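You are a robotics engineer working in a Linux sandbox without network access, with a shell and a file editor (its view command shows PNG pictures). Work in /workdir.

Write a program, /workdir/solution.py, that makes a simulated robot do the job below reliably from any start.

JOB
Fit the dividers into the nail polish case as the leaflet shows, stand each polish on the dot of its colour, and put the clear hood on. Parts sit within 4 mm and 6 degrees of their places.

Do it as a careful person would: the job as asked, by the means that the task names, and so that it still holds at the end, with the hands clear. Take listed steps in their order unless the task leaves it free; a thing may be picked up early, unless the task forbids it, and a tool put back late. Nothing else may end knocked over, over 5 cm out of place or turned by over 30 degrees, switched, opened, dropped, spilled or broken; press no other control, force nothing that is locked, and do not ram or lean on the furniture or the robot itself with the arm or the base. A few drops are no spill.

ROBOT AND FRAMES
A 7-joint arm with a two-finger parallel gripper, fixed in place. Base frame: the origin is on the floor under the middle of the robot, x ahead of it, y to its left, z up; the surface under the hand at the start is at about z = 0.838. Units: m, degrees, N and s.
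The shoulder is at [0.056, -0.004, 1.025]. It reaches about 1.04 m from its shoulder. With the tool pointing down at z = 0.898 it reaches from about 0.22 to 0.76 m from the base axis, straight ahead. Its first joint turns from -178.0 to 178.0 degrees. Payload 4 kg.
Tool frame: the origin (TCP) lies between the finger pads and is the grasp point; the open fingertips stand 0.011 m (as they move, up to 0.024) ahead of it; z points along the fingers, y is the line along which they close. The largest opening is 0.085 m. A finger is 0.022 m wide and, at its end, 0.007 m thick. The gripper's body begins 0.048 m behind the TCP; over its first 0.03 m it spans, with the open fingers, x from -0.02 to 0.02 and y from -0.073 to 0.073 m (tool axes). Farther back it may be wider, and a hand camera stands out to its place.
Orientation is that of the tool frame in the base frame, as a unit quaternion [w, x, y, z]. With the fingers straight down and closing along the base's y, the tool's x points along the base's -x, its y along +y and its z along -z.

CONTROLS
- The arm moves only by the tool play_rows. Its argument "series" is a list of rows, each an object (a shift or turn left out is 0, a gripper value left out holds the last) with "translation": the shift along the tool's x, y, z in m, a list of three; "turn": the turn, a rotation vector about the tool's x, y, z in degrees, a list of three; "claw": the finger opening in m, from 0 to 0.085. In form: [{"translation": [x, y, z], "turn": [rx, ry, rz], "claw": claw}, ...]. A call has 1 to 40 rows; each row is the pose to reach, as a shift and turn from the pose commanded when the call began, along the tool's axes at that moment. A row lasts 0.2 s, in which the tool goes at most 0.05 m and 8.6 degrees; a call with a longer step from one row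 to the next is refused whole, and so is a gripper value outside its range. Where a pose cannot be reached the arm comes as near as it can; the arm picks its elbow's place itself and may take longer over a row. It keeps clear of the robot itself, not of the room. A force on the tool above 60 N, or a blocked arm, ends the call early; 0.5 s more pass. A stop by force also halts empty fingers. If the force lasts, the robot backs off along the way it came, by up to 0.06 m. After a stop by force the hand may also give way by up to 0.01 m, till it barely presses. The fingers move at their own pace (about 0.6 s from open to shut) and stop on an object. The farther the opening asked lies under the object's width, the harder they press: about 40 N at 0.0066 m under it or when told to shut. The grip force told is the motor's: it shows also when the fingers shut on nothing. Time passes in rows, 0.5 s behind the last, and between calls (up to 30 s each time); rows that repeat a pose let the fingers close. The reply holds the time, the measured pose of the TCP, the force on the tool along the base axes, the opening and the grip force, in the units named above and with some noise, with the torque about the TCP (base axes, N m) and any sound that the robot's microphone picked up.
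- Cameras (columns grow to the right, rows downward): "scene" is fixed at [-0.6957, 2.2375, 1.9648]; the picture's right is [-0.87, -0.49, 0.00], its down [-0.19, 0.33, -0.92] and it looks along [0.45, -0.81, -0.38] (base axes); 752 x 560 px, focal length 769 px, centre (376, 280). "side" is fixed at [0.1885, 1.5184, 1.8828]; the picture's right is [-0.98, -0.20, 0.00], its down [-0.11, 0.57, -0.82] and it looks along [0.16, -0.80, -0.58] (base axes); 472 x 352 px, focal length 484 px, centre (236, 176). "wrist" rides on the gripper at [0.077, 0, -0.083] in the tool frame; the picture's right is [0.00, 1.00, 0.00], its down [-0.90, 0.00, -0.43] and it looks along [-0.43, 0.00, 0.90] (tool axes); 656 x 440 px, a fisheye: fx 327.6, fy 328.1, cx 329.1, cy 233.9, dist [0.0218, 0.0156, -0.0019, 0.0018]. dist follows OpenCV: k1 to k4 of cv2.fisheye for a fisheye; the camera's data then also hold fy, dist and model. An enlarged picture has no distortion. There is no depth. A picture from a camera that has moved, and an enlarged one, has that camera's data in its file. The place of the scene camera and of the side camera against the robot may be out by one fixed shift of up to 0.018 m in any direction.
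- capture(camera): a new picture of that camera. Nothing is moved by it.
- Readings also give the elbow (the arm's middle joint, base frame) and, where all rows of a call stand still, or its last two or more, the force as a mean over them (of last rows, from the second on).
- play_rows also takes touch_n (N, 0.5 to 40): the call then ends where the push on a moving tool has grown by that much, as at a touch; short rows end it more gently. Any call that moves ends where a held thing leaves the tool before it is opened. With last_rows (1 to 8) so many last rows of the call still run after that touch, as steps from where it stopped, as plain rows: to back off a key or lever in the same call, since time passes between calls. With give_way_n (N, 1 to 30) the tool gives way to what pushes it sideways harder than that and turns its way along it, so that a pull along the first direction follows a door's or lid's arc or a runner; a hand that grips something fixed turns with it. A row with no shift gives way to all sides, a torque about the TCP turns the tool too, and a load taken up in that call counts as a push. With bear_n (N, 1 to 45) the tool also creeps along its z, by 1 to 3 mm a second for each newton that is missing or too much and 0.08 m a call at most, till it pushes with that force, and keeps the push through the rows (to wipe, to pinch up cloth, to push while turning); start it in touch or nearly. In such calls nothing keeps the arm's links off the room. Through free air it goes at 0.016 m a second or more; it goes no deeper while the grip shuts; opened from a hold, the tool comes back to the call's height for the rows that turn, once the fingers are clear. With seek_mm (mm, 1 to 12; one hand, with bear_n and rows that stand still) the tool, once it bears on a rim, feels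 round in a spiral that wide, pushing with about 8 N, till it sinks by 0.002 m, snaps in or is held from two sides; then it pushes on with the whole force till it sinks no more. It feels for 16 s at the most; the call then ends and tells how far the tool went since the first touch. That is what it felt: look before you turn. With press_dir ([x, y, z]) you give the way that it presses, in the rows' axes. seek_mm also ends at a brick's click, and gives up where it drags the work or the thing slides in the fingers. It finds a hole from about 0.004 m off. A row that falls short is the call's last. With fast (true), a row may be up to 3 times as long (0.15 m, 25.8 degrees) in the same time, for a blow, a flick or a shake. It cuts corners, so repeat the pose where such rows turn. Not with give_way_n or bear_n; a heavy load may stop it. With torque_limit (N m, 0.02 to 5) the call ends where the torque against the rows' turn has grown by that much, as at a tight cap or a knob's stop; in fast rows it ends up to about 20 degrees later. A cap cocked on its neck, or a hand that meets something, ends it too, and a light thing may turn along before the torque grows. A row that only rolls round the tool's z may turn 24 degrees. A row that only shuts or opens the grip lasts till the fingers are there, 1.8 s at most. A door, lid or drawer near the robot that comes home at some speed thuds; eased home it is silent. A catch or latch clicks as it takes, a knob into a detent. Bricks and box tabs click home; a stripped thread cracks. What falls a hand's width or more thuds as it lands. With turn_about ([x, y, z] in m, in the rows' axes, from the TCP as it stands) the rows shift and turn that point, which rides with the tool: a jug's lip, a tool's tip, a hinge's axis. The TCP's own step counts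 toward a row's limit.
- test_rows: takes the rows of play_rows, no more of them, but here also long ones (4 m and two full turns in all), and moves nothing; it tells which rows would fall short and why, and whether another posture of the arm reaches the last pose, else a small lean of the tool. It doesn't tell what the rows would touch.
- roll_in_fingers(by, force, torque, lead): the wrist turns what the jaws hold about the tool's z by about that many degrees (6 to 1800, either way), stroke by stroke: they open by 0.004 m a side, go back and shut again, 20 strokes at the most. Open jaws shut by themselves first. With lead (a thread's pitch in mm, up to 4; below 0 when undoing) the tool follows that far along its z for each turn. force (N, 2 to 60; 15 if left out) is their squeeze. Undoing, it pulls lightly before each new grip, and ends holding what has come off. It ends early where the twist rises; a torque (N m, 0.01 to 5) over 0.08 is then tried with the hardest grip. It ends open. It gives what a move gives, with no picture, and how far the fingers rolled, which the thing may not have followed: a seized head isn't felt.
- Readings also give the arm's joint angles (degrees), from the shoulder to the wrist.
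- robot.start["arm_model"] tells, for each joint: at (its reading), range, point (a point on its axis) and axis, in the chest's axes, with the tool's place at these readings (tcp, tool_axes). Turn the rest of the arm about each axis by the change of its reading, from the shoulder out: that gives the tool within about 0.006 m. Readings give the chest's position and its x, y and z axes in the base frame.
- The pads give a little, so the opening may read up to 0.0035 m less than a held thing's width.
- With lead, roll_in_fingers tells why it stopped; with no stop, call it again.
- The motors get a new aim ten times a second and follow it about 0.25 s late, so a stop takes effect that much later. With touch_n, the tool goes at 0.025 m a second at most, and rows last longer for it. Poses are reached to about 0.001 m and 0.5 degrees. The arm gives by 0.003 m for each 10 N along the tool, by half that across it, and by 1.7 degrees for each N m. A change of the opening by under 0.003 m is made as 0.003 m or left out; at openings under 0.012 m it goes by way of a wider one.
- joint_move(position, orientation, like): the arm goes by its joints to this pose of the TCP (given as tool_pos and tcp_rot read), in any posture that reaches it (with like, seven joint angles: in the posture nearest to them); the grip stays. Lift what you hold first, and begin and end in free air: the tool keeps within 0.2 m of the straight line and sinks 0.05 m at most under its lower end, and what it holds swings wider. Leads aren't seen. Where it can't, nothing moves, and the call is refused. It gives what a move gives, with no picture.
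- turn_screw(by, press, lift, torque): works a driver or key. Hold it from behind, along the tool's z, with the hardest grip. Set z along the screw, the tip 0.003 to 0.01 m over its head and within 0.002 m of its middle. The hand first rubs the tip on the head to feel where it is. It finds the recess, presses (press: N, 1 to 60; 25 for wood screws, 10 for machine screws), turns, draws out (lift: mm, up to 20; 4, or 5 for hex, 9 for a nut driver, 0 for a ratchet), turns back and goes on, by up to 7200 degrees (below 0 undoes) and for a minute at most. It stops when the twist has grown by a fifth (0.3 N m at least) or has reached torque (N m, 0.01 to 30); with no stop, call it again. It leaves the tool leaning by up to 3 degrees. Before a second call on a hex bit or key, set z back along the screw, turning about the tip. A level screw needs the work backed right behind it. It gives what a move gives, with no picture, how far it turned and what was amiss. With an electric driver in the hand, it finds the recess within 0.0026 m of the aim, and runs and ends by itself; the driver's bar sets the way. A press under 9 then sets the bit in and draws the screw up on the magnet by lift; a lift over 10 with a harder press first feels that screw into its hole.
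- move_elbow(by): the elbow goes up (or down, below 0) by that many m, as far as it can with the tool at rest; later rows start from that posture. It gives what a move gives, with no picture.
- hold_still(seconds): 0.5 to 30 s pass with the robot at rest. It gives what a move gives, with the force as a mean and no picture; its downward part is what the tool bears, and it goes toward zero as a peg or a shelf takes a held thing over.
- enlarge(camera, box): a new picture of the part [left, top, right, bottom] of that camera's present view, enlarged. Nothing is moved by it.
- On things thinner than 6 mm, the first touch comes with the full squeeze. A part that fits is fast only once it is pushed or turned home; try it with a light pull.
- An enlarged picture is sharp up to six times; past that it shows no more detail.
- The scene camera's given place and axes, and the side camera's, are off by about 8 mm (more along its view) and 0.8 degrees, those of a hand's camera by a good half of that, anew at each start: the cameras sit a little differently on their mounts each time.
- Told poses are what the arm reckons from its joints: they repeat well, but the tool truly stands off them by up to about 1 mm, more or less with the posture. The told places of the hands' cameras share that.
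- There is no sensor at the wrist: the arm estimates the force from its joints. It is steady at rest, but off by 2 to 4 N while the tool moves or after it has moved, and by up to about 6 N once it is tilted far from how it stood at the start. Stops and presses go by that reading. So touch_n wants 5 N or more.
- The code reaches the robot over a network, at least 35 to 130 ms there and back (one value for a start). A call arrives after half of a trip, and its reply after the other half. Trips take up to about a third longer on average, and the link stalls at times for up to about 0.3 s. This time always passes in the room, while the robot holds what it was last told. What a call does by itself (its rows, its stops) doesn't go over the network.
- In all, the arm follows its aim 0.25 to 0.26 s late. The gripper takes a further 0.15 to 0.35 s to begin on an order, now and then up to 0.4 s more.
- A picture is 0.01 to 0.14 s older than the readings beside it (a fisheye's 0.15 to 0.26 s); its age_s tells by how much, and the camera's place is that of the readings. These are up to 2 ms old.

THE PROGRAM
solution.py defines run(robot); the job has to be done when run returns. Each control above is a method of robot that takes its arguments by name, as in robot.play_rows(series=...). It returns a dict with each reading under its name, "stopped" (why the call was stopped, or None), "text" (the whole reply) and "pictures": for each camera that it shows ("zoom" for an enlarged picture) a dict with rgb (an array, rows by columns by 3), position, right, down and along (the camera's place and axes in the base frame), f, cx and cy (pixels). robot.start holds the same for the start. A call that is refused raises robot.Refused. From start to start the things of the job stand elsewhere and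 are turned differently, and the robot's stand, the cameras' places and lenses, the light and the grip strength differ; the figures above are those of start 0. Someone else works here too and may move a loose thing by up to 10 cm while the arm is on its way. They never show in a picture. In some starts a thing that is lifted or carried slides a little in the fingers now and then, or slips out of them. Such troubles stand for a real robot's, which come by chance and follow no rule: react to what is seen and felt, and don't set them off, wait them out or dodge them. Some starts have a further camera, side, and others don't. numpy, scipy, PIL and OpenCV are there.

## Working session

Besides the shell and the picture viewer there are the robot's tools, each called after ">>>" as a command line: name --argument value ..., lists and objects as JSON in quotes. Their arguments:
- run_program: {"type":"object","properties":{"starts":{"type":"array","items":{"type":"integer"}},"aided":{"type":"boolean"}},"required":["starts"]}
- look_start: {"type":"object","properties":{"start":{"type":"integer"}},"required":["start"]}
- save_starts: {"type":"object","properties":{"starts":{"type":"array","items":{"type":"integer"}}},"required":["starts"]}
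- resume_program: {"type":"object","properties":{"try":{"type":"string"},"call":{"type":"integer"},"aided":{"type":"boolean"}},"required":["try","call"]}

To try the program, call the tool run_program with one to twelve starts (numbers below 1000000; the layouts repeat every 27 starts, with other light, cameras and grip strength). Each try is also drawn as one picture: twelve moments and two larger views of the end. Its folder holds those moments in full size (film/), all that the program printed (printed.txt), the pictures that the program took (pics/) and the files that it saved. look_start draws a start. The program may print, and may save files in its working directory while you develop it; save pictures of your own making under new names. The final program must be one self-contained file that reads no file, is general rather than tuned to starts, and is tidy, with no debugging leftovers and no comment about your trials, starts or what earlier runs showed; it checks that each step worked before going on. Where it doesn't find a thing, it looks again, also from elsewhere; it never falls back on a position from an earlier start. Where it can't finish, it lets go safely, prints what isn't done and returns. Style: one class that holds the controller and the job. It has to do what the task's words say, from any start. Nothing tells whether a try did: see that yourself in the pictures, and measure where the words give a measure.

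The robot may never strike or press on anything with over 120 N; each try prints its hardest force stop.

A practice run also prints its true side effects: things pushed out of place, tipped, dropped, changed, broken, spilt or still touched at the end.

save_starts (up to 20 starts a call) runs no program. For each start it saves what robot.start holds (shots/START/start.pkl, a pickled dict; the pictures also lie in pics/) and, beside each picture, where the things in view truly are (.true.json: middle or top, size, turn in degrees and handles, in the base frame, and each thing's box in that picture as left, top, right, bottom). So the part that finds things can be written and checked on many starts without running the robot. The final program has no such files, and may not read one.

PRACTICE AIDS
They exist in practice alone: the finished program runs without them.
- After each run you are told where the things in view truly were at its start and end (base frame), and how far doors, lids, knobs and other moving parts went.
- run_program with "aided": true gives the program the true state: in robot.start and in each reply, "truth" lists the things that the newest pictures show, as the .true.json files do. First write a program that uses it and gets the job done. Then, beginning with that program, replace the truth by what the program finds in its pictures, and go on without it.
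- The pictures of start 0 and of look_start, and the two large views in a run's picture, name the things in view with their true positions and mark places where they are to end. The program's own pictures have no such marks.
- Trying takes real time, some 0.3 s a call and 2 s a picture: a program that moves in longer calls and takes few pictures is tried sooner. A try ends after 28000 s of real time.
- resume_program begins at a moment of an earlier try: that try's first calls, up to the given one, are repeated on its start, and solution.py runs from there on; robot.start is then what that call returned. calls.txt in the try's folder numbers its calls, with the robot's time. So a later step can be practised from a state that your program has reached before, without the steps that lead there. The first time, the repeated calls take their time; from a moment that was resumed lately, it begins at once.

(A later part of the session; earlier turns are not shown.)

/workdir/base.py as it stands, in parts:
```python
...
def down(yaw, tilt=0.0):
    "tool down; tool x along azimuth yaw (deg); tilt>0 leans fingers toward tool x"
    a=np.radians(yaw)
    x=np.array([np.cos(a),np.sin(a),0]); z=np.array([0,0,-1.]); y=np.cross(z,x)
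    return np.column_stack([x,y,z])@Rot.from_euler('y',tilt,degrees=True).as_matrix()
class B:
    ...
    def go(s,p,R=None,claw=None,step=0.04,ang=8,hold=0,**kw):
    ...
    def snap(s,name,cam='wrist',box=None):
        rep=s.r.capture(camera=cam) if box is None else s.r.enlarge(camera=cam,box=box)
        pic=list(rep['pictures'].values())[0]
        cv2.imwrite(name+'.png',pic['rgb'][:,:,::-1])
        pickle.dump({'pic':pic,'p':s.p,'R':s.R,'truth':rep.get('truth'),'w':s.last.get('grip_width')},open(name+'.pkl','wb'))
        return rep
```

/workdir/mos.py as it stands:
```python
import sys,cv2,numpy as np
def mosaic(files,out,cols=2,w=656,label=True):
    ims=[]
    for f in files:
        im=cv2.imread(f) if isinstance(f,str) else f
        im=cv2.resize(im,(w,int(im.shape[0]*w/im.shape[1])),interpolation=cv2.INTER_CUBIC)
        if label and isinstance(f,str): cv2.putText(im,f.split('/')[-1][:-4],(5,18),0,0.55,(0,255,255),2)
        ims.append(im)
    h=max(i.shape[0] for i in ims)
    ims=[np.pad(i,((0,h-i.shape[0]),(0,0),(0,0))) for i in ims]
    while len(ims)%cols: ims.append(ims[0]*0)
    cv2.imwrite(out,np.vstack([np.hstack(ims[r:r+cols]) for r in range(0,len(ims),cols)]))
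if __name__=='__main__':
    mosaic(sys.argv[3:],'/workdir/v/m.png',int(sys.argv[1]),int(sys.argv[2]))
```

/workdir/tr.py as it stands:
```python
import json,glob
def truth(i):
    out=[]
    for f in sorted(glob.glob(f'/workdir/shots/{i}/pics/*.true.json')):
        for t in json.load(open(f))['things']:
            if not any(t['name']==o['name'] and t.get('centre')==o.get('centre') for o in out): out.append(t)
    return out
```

View /workdir/v/m.png

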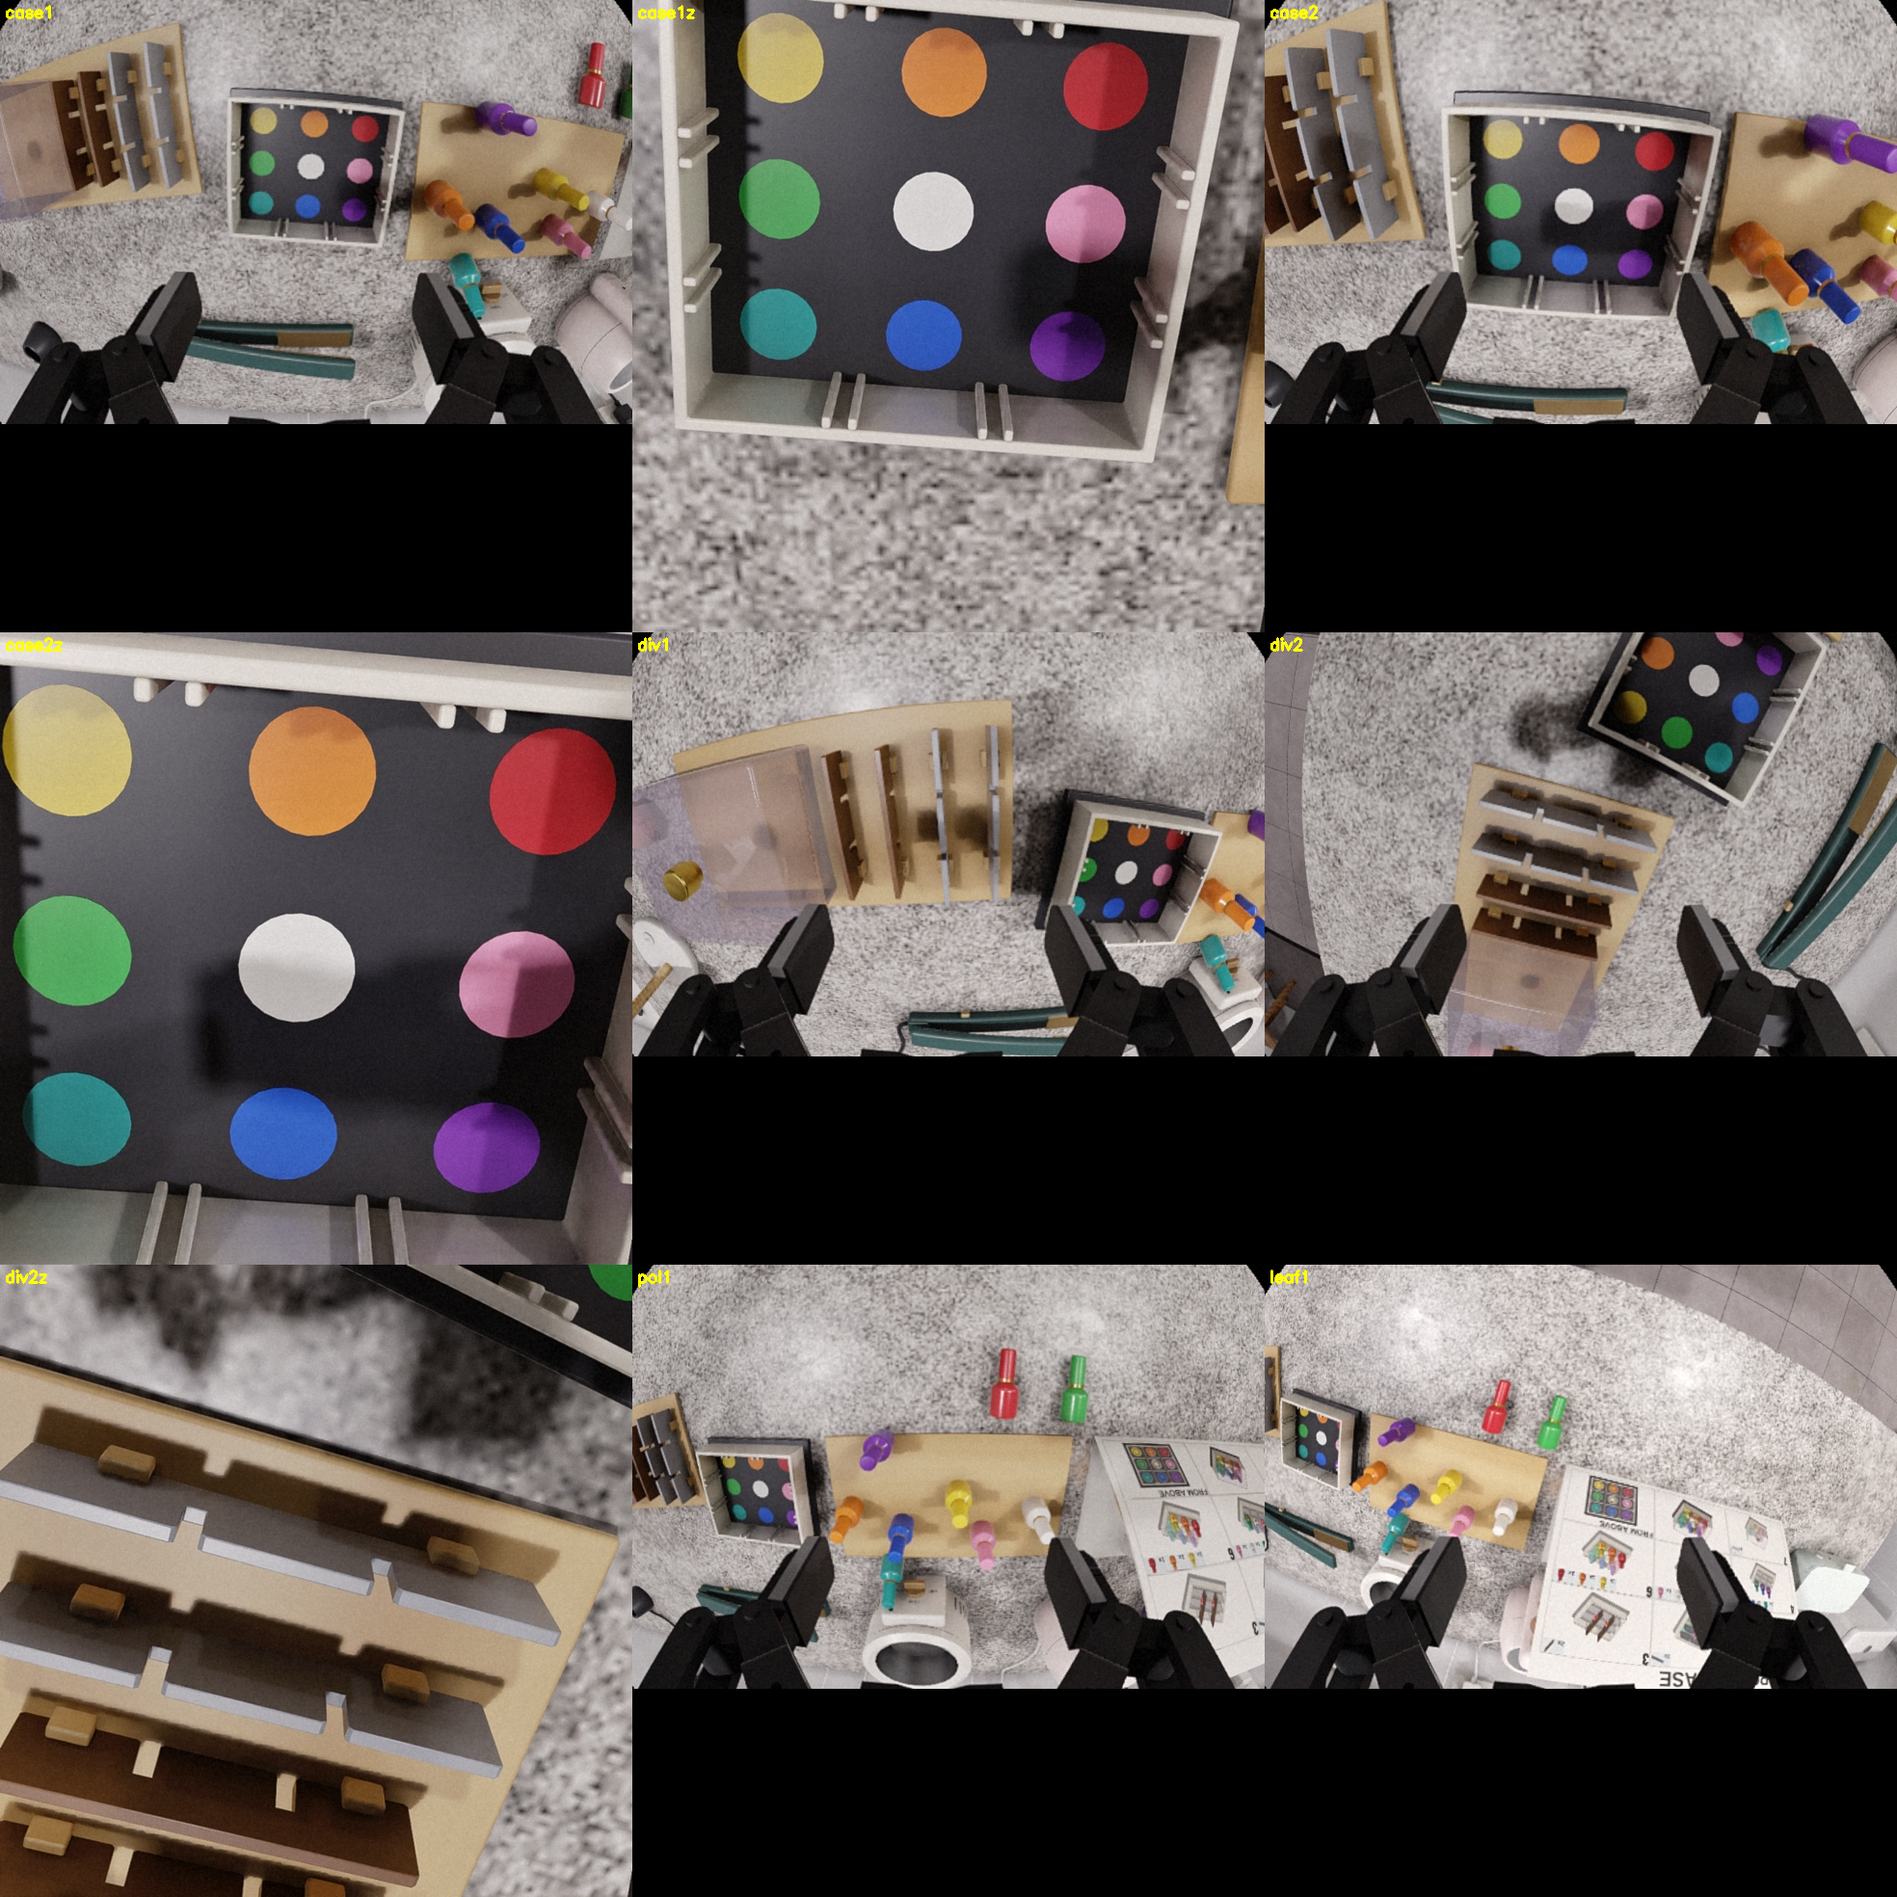

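```bash
cd /workdir; python3 -c "
import pickle,json,numpy as np
from tr import truth
for i in range(27):
    T=[t for t in truth(i) if 'size' in t]
    for t in T:
        n=t['name']
        if n.endswith('polish'):
            if not ((t['tilt']==0 and t['centre'][2]==0.882) or (t['tilt']==91 and t['centre'][2]==0.852)): print(i,t)
        elif t['tilt']!=0: print(i,t)
    P=[t for t in T if t['name'].endswith('polish')]
    C=np.array([t['centre'][:2] for t in P]); D=np.linalg.norm(C[:,None]-C[None],axis=2)+np.eye(len(C))
    print(i,'min dist %.3f'%D.min(), set((t['name'],tuple(t['size']),tuple(t['foot_top_z'])) for t in T if not t['name'].endswith('polish'))-set((t['name'],tuple(t['size']),tuple(t['foot_top_z'])) for t in truth(0)+truth(2)), set(tuple(t['size']) for t in P))
"
```

```text
0 min dist 0.055 set() {(0.03, 0.03, 0.072)}
1 min dist 0.046 set() {(0.03, 0.03, 0.072)}
2 min dist 0.056 set() {(0.03, 0.03, 0.072)}
3 min dist 0.057 set() {(0.03, 0.03, 0.072)}
4 min dist 0.056 set() {(0.03, 0.03, 0.072)}
5 min dist 0.061 set() {(0.03, 0.03, 0.072)}
6 min dist 0.053 set() {(0.03, 0.03, 0.072)}
7 min dist 0.056 set() {(0.03, 0.03, 0.072)}
8 {'name': 'teal nail polish', 'centre': [0.703, 0.079, 0.88], 'size': [0.03, 0.03, 0.072], 'yaw': 174.0, 'tilt': 20, 'foot_top_z': [0.84, 0.919], 'box': [299, 259, 316, 287]}
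8 min dist 0.063 set() {(0.03, 0.03, 0.072)}
9 min dist 0.048 set() {(0.03, 0.03, 0.072)}
10 min dist 0.056 set() {(0.03, 0.03, 0.072)}
11 min dist 0.060 set() {(0.03, 0.03, 0.072)}
12 min dist 0.051 set() {(0.03, 0.03, 0.072)}
13 min dist 0.053 set() {(0.03, 0.03, 0.072)}
14 min dist 0.055 set() {(0.03, 0.03, 0.072)}
15 min dist 0.065 set() {(0.03, 0.03, 0.072)}
16 min dist 0.050 set() {(0.03, 0.03, 0.072)}
17 min dist 0.051 set() {(0.03, 0.03, 0.072)}
18 min dist 0.050 set() {(0.03, 0.03, 0.072)}
19 min dist 0.071 set() {(0.03, 0.03, 0.072)}
20 min dist 0.050 set() {(0.03, 0.03, 0.072)}
21 min dist 0.056 set() {(0.03, 0.03, 0.072)}
22 min dist 0.062 set() {(0.03, 0.03, 0.072)}
23 min dist 0.057 set() {(0.03, 0.03, 0.072)}
24 {'name': 'blue nail polish', 'centre': [0.174, 0.811, 0.853], 'size': [0.03, 0.03, 0.072], 'yaw': 44.0, 'tilt': 91, 'foot_top_z': [0.831, 0.874]}
24 min dist 0.053 set() {(0.03, 0.03, 0.072)}
25 min dist 0.056 set() {(0.03, 0.03, 0.072)}
26 min dist 0.054 set() {(0.03, 0.03, 0.072)}
```

View /workdir/v/w1.png

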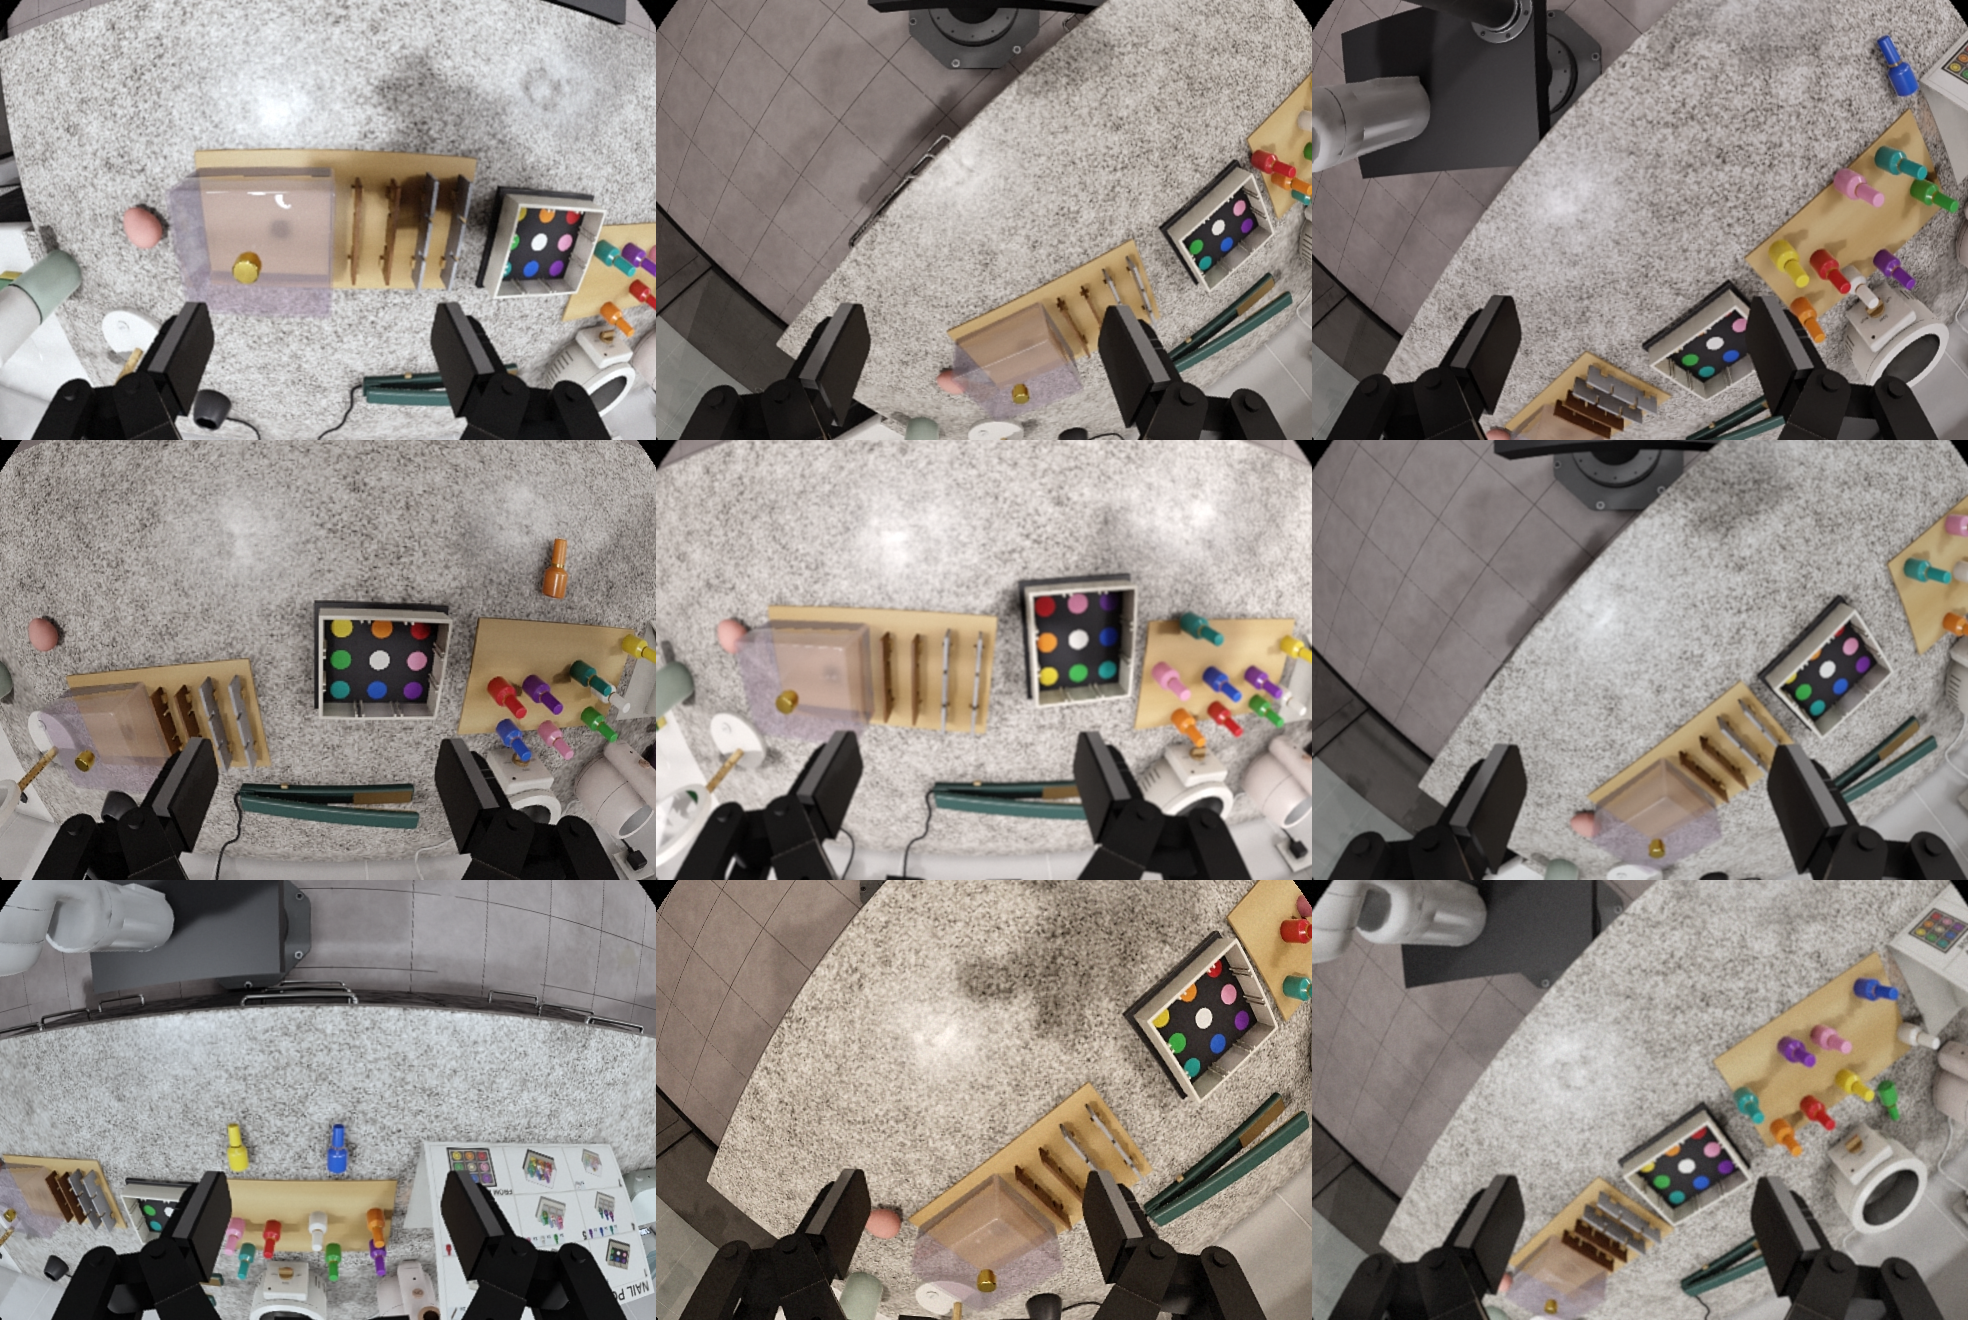

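View /workdir/v/w2.png

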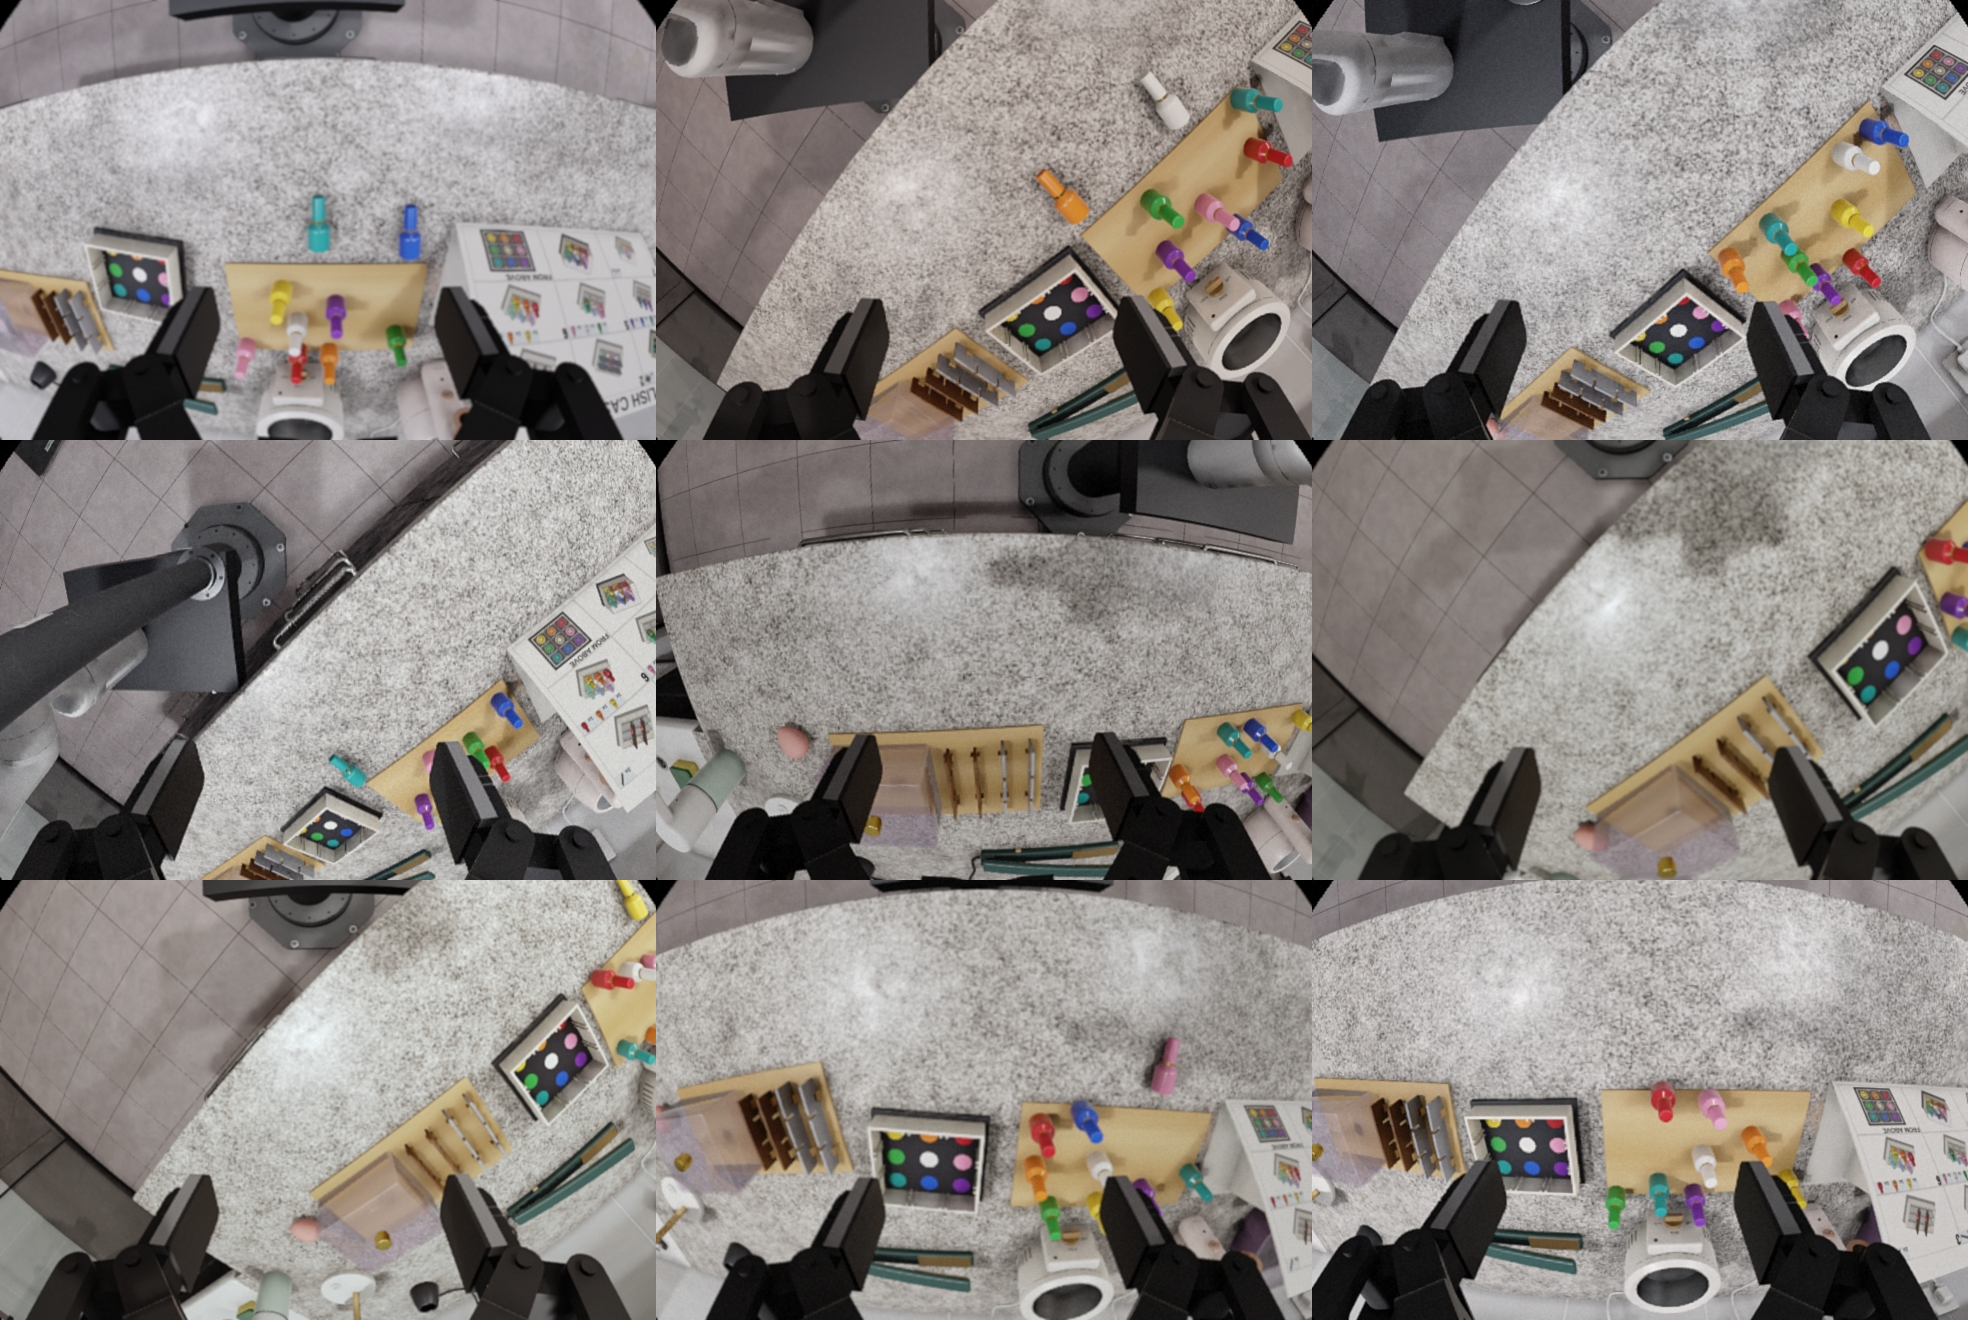

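```bash
cd /workdir; cat > body.py <<'E'
def project(pic,P):
    R=np.column_stack([pic['right'],pic['down'],pic['along']]); c=(np.atleast_2d(P)-pic['position'])@R
    if pic.get('model')=='fisheye':
        r=np.hypot(c[:,0],c[:,1]); th=np.arctan2(r,c[:,2]); k=pic['dist']
        d=th*(1+k[0]*th**2+k[1]*th**4+k[2]*th**6+k[3]*th**8)/np.maximum(r,1e-12)
        return np.column_stack([pic['f']*c[:,0]*d+pic['cx'],pic['fy']*c[:,1]*d+pic['cy']])
    return np.column_stack([pic['f']*c[:,0]/c[:,2]+pic['cx'],pic['f']*c[:,1]/c[:,2]+pic['cy']])
CAM=np.array([0.077,0,-0.083]); AX=np.array([-0.43,0,0.903])
def run(robot):
    b=B(robot)
    T={}
    for t in robot.start['truth']: T.setdefault(t['name'],[]).append(t)
    def look(name,P,yaw,tilt,d,half=None,up=6):
        R=down(yaw,tilt)
        a=R@Rot.from_euler('y',up,degrees=True).apply(AX)
        p=np.array(P)-a*d-R@CAM
        b.go(p,R,hold=2)
        r=b.snap(name)
        if half:
            u=project(r['pictures']['wrist'],np.array(P))[0]
            b.snap(name+'z','wrist',[int(max(0,u[0]-half)),int(max(0,u[1]-half*.67)),int(min(656,u[0]+half)),int(min(440,u[1]+half*.67))])
    c=np.array(T['nail polish case'][0]['centre']); c[2]=0.85
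    b.go([0.45,-0.05,1.12],down(-120))
    for i,(yaw,tilt,d) in enumerate([(-135,0,.24),(-90,0,.24),(-90,25,.22),(-45,0,.3),(0,0,.22),(0,45,.24),(0,20,.2),(45,10,.26),(90,0,.22),(90,25,.26),(135,0,.24)]):
        look('c%02d'%i,c,yaw,tilt,d,150)
    b.go([0.5,-0.1,1.12],down(45))
    d=np.array(T['long grey divider'][1]['centre'])
    look('d0',d,0,15,.22,150)
    look('d1',d,60,0,.22,150)
    b.go([0.5,-0.2,1.12],down(0))
    look('d2',d,-90,-15,.22,150)
    h=np.array(T['clear hood'][0]['centre'])
    b.go([0.5,-0.3,1.12],down(-90))
    look('h0',h,-90,0,.25,170)
    look('h1',h,-45,10,.25,170)
    look('h2',h,0,20,.25,170)
    look('h3',h,0,60,.25,170)
    b.go([0.45,-0.3,1.15],down(0))
    b.go([0.45,0.1,1.15],down(0))
    p=np.array(T['purple nail polish'][0]['centre'])
    look('p0',p,0,60,.2,80)
    b.go([0.45,0.1,1.1],down(0,20))
    p=np.array(T['red nail polish'][0]['centre'])
    look('p1',p,0,20,.18,80)
    for i,(x,y,yaw,tilt) in enumerate([(.35,.1,0,70),(.35,.3,0,70),(.35,-.1,0,90),(.3,.2,20,100)]):
        b.go([x+.1,y,1.15],down(yaw,tilt),hold=2); b.snap('r%d'%i)
    b.go([.4,.1,1.1],down(60),hold=2)
    for w in (0.085,0.04,0.025,0.0):
        b.go(b.p,claw=w,hold=5); b.snap('g%d'%(w*1000))
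        u=project(robot.start['pictures']['scene'],b.p+[0,0,.08])[0]
        b.snap('gs%d'%(w*1000),'scene',[int(u[0]-80),int(u[1]-60),int(u[0]+80),int(u[1]+60)])
    b.go([.4,.1,1.1],down(-22),hold=2,claw=0.03)
    b.snap('gt','scene',[int(u[0]-80),int(u[1]-60),int(u[0]+80),int(u[1]+60)])
E
cat base.py body.py > solution.py
```

```text
(no output)
```

>>> run_program --starts '[8]' --aided true

```text
start 8: the program ran to its end; ended at 96 s after 90 calls; force stops 0; side effects: none; picture: runs/005_start8/film.png
truly, at the start (base frame, m): nail polish case middle [0.584, -0.093, 0.861], turned -95.0 degrees; long grey divider middle [0.528, -0.227, 0.863], turned 4.0 degrees; short brown divider middle [0.533, -0.303, 0.863], turned 4.0 degrees; long grey divider middle [0.531, -0.265, 0.863], turned 4.0 degrees; short brown divider middle [0.536, -0.341, 0.863], turned 4.0 degrees; blue nail polish middle [0.634, 0.097, 0.882], turned -160.0 degrees; yellow nail polish middle [0.589, 0.166, 0.882], turned -91.0 degrees; pink nail polish middle [0.644, 0.196, 0.882], turned -62.0 degrees; teal nail polish middle [0.703, 0.079, 0.88], turned 174.0 degrees; red nail polish middle [0.462, 0.214, 0.852], turned 86.0 degrees; white nail polish middle [0.611, 0.259, 0.882], turned -45.0 degrees; purple nail polish middle [0.527, 0.08, 0.882], turned 11.0 degrees; orange nail polish middle [0.61, 0.035, 0.882], turned -90.0 degrees; green nail polish middle [0.464, 0.293, 0.852], turned -91.0 degrees; clear hood middle [0.542, -0.441, 0.898], turned -86.0 degrees; divider board middle [0.537, -0.363, 0.848], turned -86.0 degrees
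truly, at the end (base frame, m): nail polish case middle [0.584, -0.093, 0.861], turned -95.0 degrees; long grey divider middle [0.528, -0.227, 0.863], turned 4.0 degrees; short brown divider middle [0.533, -0.303, 0.863], turned 4.0 degrees; long grey divider middle [0.531, -0.265, 0.863], turned 4.0 degrees; short brown divider middle [0.536, -0.341, 0.863], turned 4.0 degrees; blue nail polish middle [0.634, 0.097, 0.882], turned -160.0 degrees; yellow nail polish middle [0.589, 0.166, 0.882], turned -91.0 degrees; pink nail polish middle [0.644, 0.196, 0.882], turned -62.0 degrees; teal nail polish middle [0.703, 0.079, 0.88], turned 174.0 degrees; red nail polish middle [0.462, 0.214, 0.852], turned 86.0 degrees; white nail polish middle [0.611, 0.259, 0.882], turned -45.0 degrees; purple nail polish middle [0.527, 0.08, 0.882], turned 11.0 degrees; orange nail polish middle [0.61, 0.035, 0.882], turned -90.0 degrees; green nail polish middle [0.464, 0.293, 0.852], turned -91.0 degrees; clear hood middle [0.542, -0.441, 0.898], turned -86.0 degrees; polish board middle [0.605, 0.155, 0.842], turned -90.0 degrees
truly, parts that move: straightener jaw turns from 0 (shut) to 8 (open) degrees: 8 at the start, 8 to 8 on the way, 8 at the end; wax warmer dial turns from 0 (shut) to 180 (open) degrees: 0 at the start, 0 to 0 on the way, 0 at the end; steamer nozzle turns from 0 (shut) to 30 (open) degrees: -0 at the start, -0 to -0 on the way, -0 at the end
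 -0.441   0.9798] err mm [ 0.1 -0.4  0.9] deg [0.1  0.41 0.06] F [0.3, -1.9, -3.1] w 0.0852 0.0 q [-68.7, 35.0, 15.4, 103.8, -80.6, 68.9, 133.1] t 54.8 []
go [ 0.45 -0.3   1.15] err mm [-0.3  0.1 -0.3] deg [-0.23 -0.11 -0.23] F [-2.1, -0.7, 0.6] w 0.0852 0.1 q [-22.4, 26.3, 29.6, 55.4, -12.8, 100.8, 46.6] t 57.5 []
go [0.45 0.1  1.15] err mm [-0.3 -0.7  1.4] deg [0.23 0.   0.23] F [0.5, 0.7, -1.7] w 0.0852 0.1 q [23.2, 12.0, 12.3, 73.7, -2.7, 94.5, -11.2] t 60.8 []
go [0.4304 0.08   0.9258] err mm [ 3.3  5.1 50.7] deg [-0.2  13.74 -0.11] F [-0.5, -0.3, -0.7] w 0.0852 0.1 q [16.2, -1.1, -13.2, 145.3, 106.6, 21.8, -129.1] t 65.7 []
go [0.45 0.1  1.1 ] err mm [-0.7  1.4 -0.2] deg [-0.15  0.19  0.21] F [-2.0, -0.4, -1.3] w 0.0852 0.0 q [32.2, -1.4, 12.5, 101.3, 7.9, 61.6, -22.1] t 68.9 []
go [0.4163 0.214  0.9277] err mm [ 1.  -1.2 -1. ] deg [-0.25 -0.04  0.07] F [-1.6, 0.2, 1.1] w 0.0852 0.0 q [44.5, 13.8, 5.3, 119.6, 21.5, 33.0, -56.3] t 71.1 []
go [0.45 0.1  1.15] err mm [-0.5 -0.3  0.2] deg [ 0.04 -0.05 -0.25] F [-1.3, -1.5, -2.6] w 0.0852 0.0 q [52.8, -17.2, 5.3, 140.0, 95.7, 45.3, -117.0] t 73.7 []
go [0.45 0.3  1.15] err mm [0.6 0.  0. ] deg [ 0.04 -0.05 -0.25] F [-1.7, 0.2, -3.0] w 0.0852 0.1 q [62.0, 9.1, -10.8, 117.1, 84.1, 65.9, -121.5] t 75.9 []
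go [ 0.45 -0.1   1.15] err mm [  0.5 226.    0.4] deg [ 0.08 11.61 -0.08] F [0.1, 0.7, -2.4] w 0.0852 0.0 q [39.3, -8.5, -13.2, 144.7, 109.8, 54.7, -139.5] t 78.1 []
go [0.4  0.2  1.15] err mm [ 49.8 -73.1   0.2] deg [ -3.79  20.79 -19.38] F [-0.7, -1.5, -3.5] w 0.0852 0.2 q [25.4, -8.5, -25.2, 145.0, 112.3, 53.0, -142.1] t 79.2 []
go [0.4 0.1 1.1] err mm [ 0.2  1.  -0.2] deg [ 0.02 -0.26  0.1 ] F [3.8, -1.3, -0.3] w 0.0852 0.1 q [71.9, 8.2, 65.0, 92.1, -7.4, 84.3, 53.7] t 84.0 []
go [0.4002 0.101  1.0998] err mm [-0.1  0.   0. ] deg [0. 0. 0.] F [3.8, -1.3, -0.3] w 0.0852 0.0 q [71.9, 8.2, 65.0, 92.1, -7.4, 84.2, 53.7] t 85.8 []
go [0.4001 0.101  1.0998] err mm [0. 0. 0.] deg [0. 0. 0.] F [3.7, -1.5, -0.4] w 0.0396 0.1 q [71.9, 8.2, 65.0, 92.1, -7.4, 84.2, 53.7] t 88.3 []
go [0.4001 0.101  1.0998] err mm [0. 0. 0.] deg [0. 0. 0.] F [3.7, -1.4, -0.3] w 0.0249 0.1 q [71.9, 8.2, 65.0, 92.1, -7.4, 84.2, 53.7] t 90.6 []
go [0.4001 0.101  1.0998] err mm [0. 0. 0.] deg [0. 0. 0.] F [3.7, -1.3, -0.3] w 0.0 26.4 q [71.9, 8.2, 65.0, 92.1, -7.4, 84.2, 53.7] t 92.9 []
go [0.4 0.1 1.1] err mm [ 0.  -0.1  0.1] deg [ 0.04  0.22 -0.01] F [0.5, 0.0, -2.1] w 0.03 0.1 q [81.6, 14.6, 83.8, 92.0, -14.5, 86.7, -19.1] t 96.2 []
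```

```bash
cd /workdir/runs/005_start8; cut -c1-170 printed.txt | head -22; python3 ../../mos.py 3 656 c00z.png c02z.png c05z.png d0z.png d1z.png d2z.png h0z.png h2z.png h3z.png p0z.png p1z.png r0.png
```

```text
go [ 0.45 -0.05  1.12] err mm [0.5 0.3 0.1] deg [0.1  0.06 0.  ] F [-0.3, -0.2, -1.5] w 0.0852 0.1 q [7.4, 10.8, 19.0, 81.1, -3.6, 88.7, -108.6] t 2.3 []
go [ 0.5819 -0.0951  0.9933] err mm [-0.6 -1.3 -0.4] deg [-0.11 -0.04  0.13] F [0.7, -0.9, -0.5] w 0.0852 0.1 q [1.7, 33.0, 21.8, 72.6, -11.9, 76.5, -115.2] t 4.3 []
go [ 0.584  -0.096   0.9933] err mm [0.  0.1 0.3] deg [-0.    0.16 -0.  ] F [0.0, 0.4, 0.5] w 0.0852 0.1 q [-4.0, 32.8, 11.6, 71.3, -6.4, 76.5, -74.7] t 6.6 []
go [ 0.584  -0.0371  0.9612] err mm [ 0.2  0.7 -0.3] deg [-0.08  0.04 -0.18] F [-0.4, -0.1, -2.4] w 0.0852 0.1 q [21.7, 36.2, 20.2, 78.5, 14.1, 69.8, -100.3] t 8.5 []
go [ 0.6002 -0.1092  1.0499] err mm [-0.6 -1.   0.5] deg [ 0.23 -0.34  0.23] F [0.5, 0.1, -1.9] w 0.0852 0.0 q [-10.5, 33.9, 2.8, 58.6, -1.8, 87.2, -31.9] t 11.1 []
go [ 0.5803 -0.093   0.9745] err mm [ 0.2  0.  -0.3] deg [-0.11  0.23  0.  ] F [0.6, -1.7, -1.2] w 0.0852 0.0 q [-14.3, 33.5, -7.2, 74.0, 4.3, 73.0, 7.0] t 13.4 []
go [ 0.4848 -0.093   0.9535] err mm [-0.1  0.7 -0.1] deg [-0.12 -0.18 -0.3 ] F [-0.4, -1.6, -2.0] w 0.0852 0.0 q [-78.4, 20.9, -66.8, 139.1, -22.6, -12.7, 44.6] t 16.4 []
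go [ 0.5382 -0.093   0.9457] err mm [ 0.1 -0.5  0. ] deg [-0.13 -0.15  0.09] F [-0.9, 0.0, 0.7] w 0.0852 0.0 q [-21.3, 18.7, -9.0, 108.3, -2.8, 33.7, 15.3] t 18.8 []
go [ 0.5708 -0.1062  1.0114] err mm [ 0.1  0.3 -0.2] deg [-0.02  0.31 -0.25] F [0.6, -1.0, -0.1] w 0.0852 0.0 q [-29.2, 28.8, -20.0, 77.6, 1.2, 69.9, 56.3] t 21.1 []
go [ 0.584  -0.0967  0.9745] err mm [ 0.2  0.2 -0.4] deg [0.32 0.16 0.16] F [-0.4, -1.4, -1.4] w 0.0852 0.0 q [-25.1, 36.4, -26.4, 72.5, 15.6, 74.7, 89.2] t 23.4 []
go [ 0.584  -0.1528  1.0011] err mm [-0.3 -0.1  0.7] deg [ 0.08 -0.47  0.23] F [-0.1, -0.6, -0.8] w 0.0852 0.1 q [-42.6, 46.4, -33.7, 56.4, -0.4, 89.6, 106.8] t 25.3 []
go [ 0.5819 -0.0909  0.9933] err mm [ 0.6  0.6 -0.6] deg [ 0.04  0.11 -0.03] F [1.1, 0.0, -0.5] w 0.0852 0.1 q [-29.2, 37.4, -36.9, 70.7, 21.8, 78.9, 128.9] t 27.8 []
go [ 0.5  -0.1   1.12] err mm [-0.1 -0.3  0.4] deg [-0.38 -0.28  0.03] F [0.7, 0.5, -0.2] w 0.0852 0.0 q [-24.7, 19.9, -18.5, 69.5, 6.5, 91.2, 52.5] t 30.9 []
go [ 0.4952 -0.265   0.9823] err mm [-1.2  1.2 -0.5] deg [-0.1   0.52 -0.13] F [1.2, -1.4, -0.9] w 0.0852 0.1 q [-41.7, 22.5, -7.2, 92.8, -6.8, 53.2, 38.7] t 33.1 []
go [ 0.5292 -0.2682  0.9875] err mm [ 0.3 -0.4 -0.2] deg [ 0.27 -0.24 -0.1 ] F [1.1, -1.8, -2.4] w 0.0852 0.0 q [-40.0, 35.5, -18.4, 69.5, 10.4, 76.5, 82.3] t 35.8 []
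go [ 0.5  -0.2   1.12] err mm [-0.2 -0.1  0.9] deg [-0.11  0.    0.  ] F [0.3, -0.5, -2.1] w 0.0852 0.1 q [-28.1, 24.0, -6.2, 62.4, 2.6, 93.7, 22.6] t 38.2 []
go [ 0.531  -0.2937  0.9842] err mm [ 0.1  0.4 -0.9] deg [0.27 0.32 0.04] F [0.2, 0.1, -1.5] w 0.0852 0.0 q [-33.7, 44.0, 11.3, 54.7, -18.8, 92.7, -46.4] t 41.6 []
go [ 0.5  -0.3   1.12] err mm [-0.8  0.7  0.4] deg [-0.08 -0.57 -0.  ] F [-1.2, 1.3, -0.5] w 0.0852 0.0 q [-27.2, 31.3, 16.0, 51.0, -8.6, 98.2, -50.3] t 43.1 []
go [ 0.542  -0.4473  1.0508] err mm [-1.3  0.8 -1.4] deg [-0.49  0.16  0.16] F [0.9, 0.1, -2.7] w 0.0852 0.0 q [-41.2, 61.6, 61.9, 2.4, -60.3, 117.0, -46.0] t 47.9 []
go [ 0.5276 -0.4266  1.0495] err mm [ 1.2 -0.9  1. ] deg [ 0.33  0.05 -0.19] F [1.1, 0.3, -0.8] w 0.0852 0.1 q [-20.2, 46.5, 60.6, 50.9, -43.0, 89.8, 17.9] t 50.3 []
go [ 0.4957 -0.441   1.0437] err mm [-0.1  0.2  0.3] deg [-0.02 -0.17  0.11] F [-0.8, -1.3, -1.5] w 0.0852 0.1 q [-31.0, 38.9, 47.0, 63.7, -46.7, 81.8, 73.8] t 52.6 []
go [ 0.4129 -0.441   0.9798] err mm [ 0.1 -0.4  0.9] deg [0.1  0.41 0.06] F [0.3, -1.9, -3.1] w 0.0852 0.0 q [-68.7, 35.0, 15.4, 103.8, -80.6, 68.9, 133.1] t 54.8 []
```

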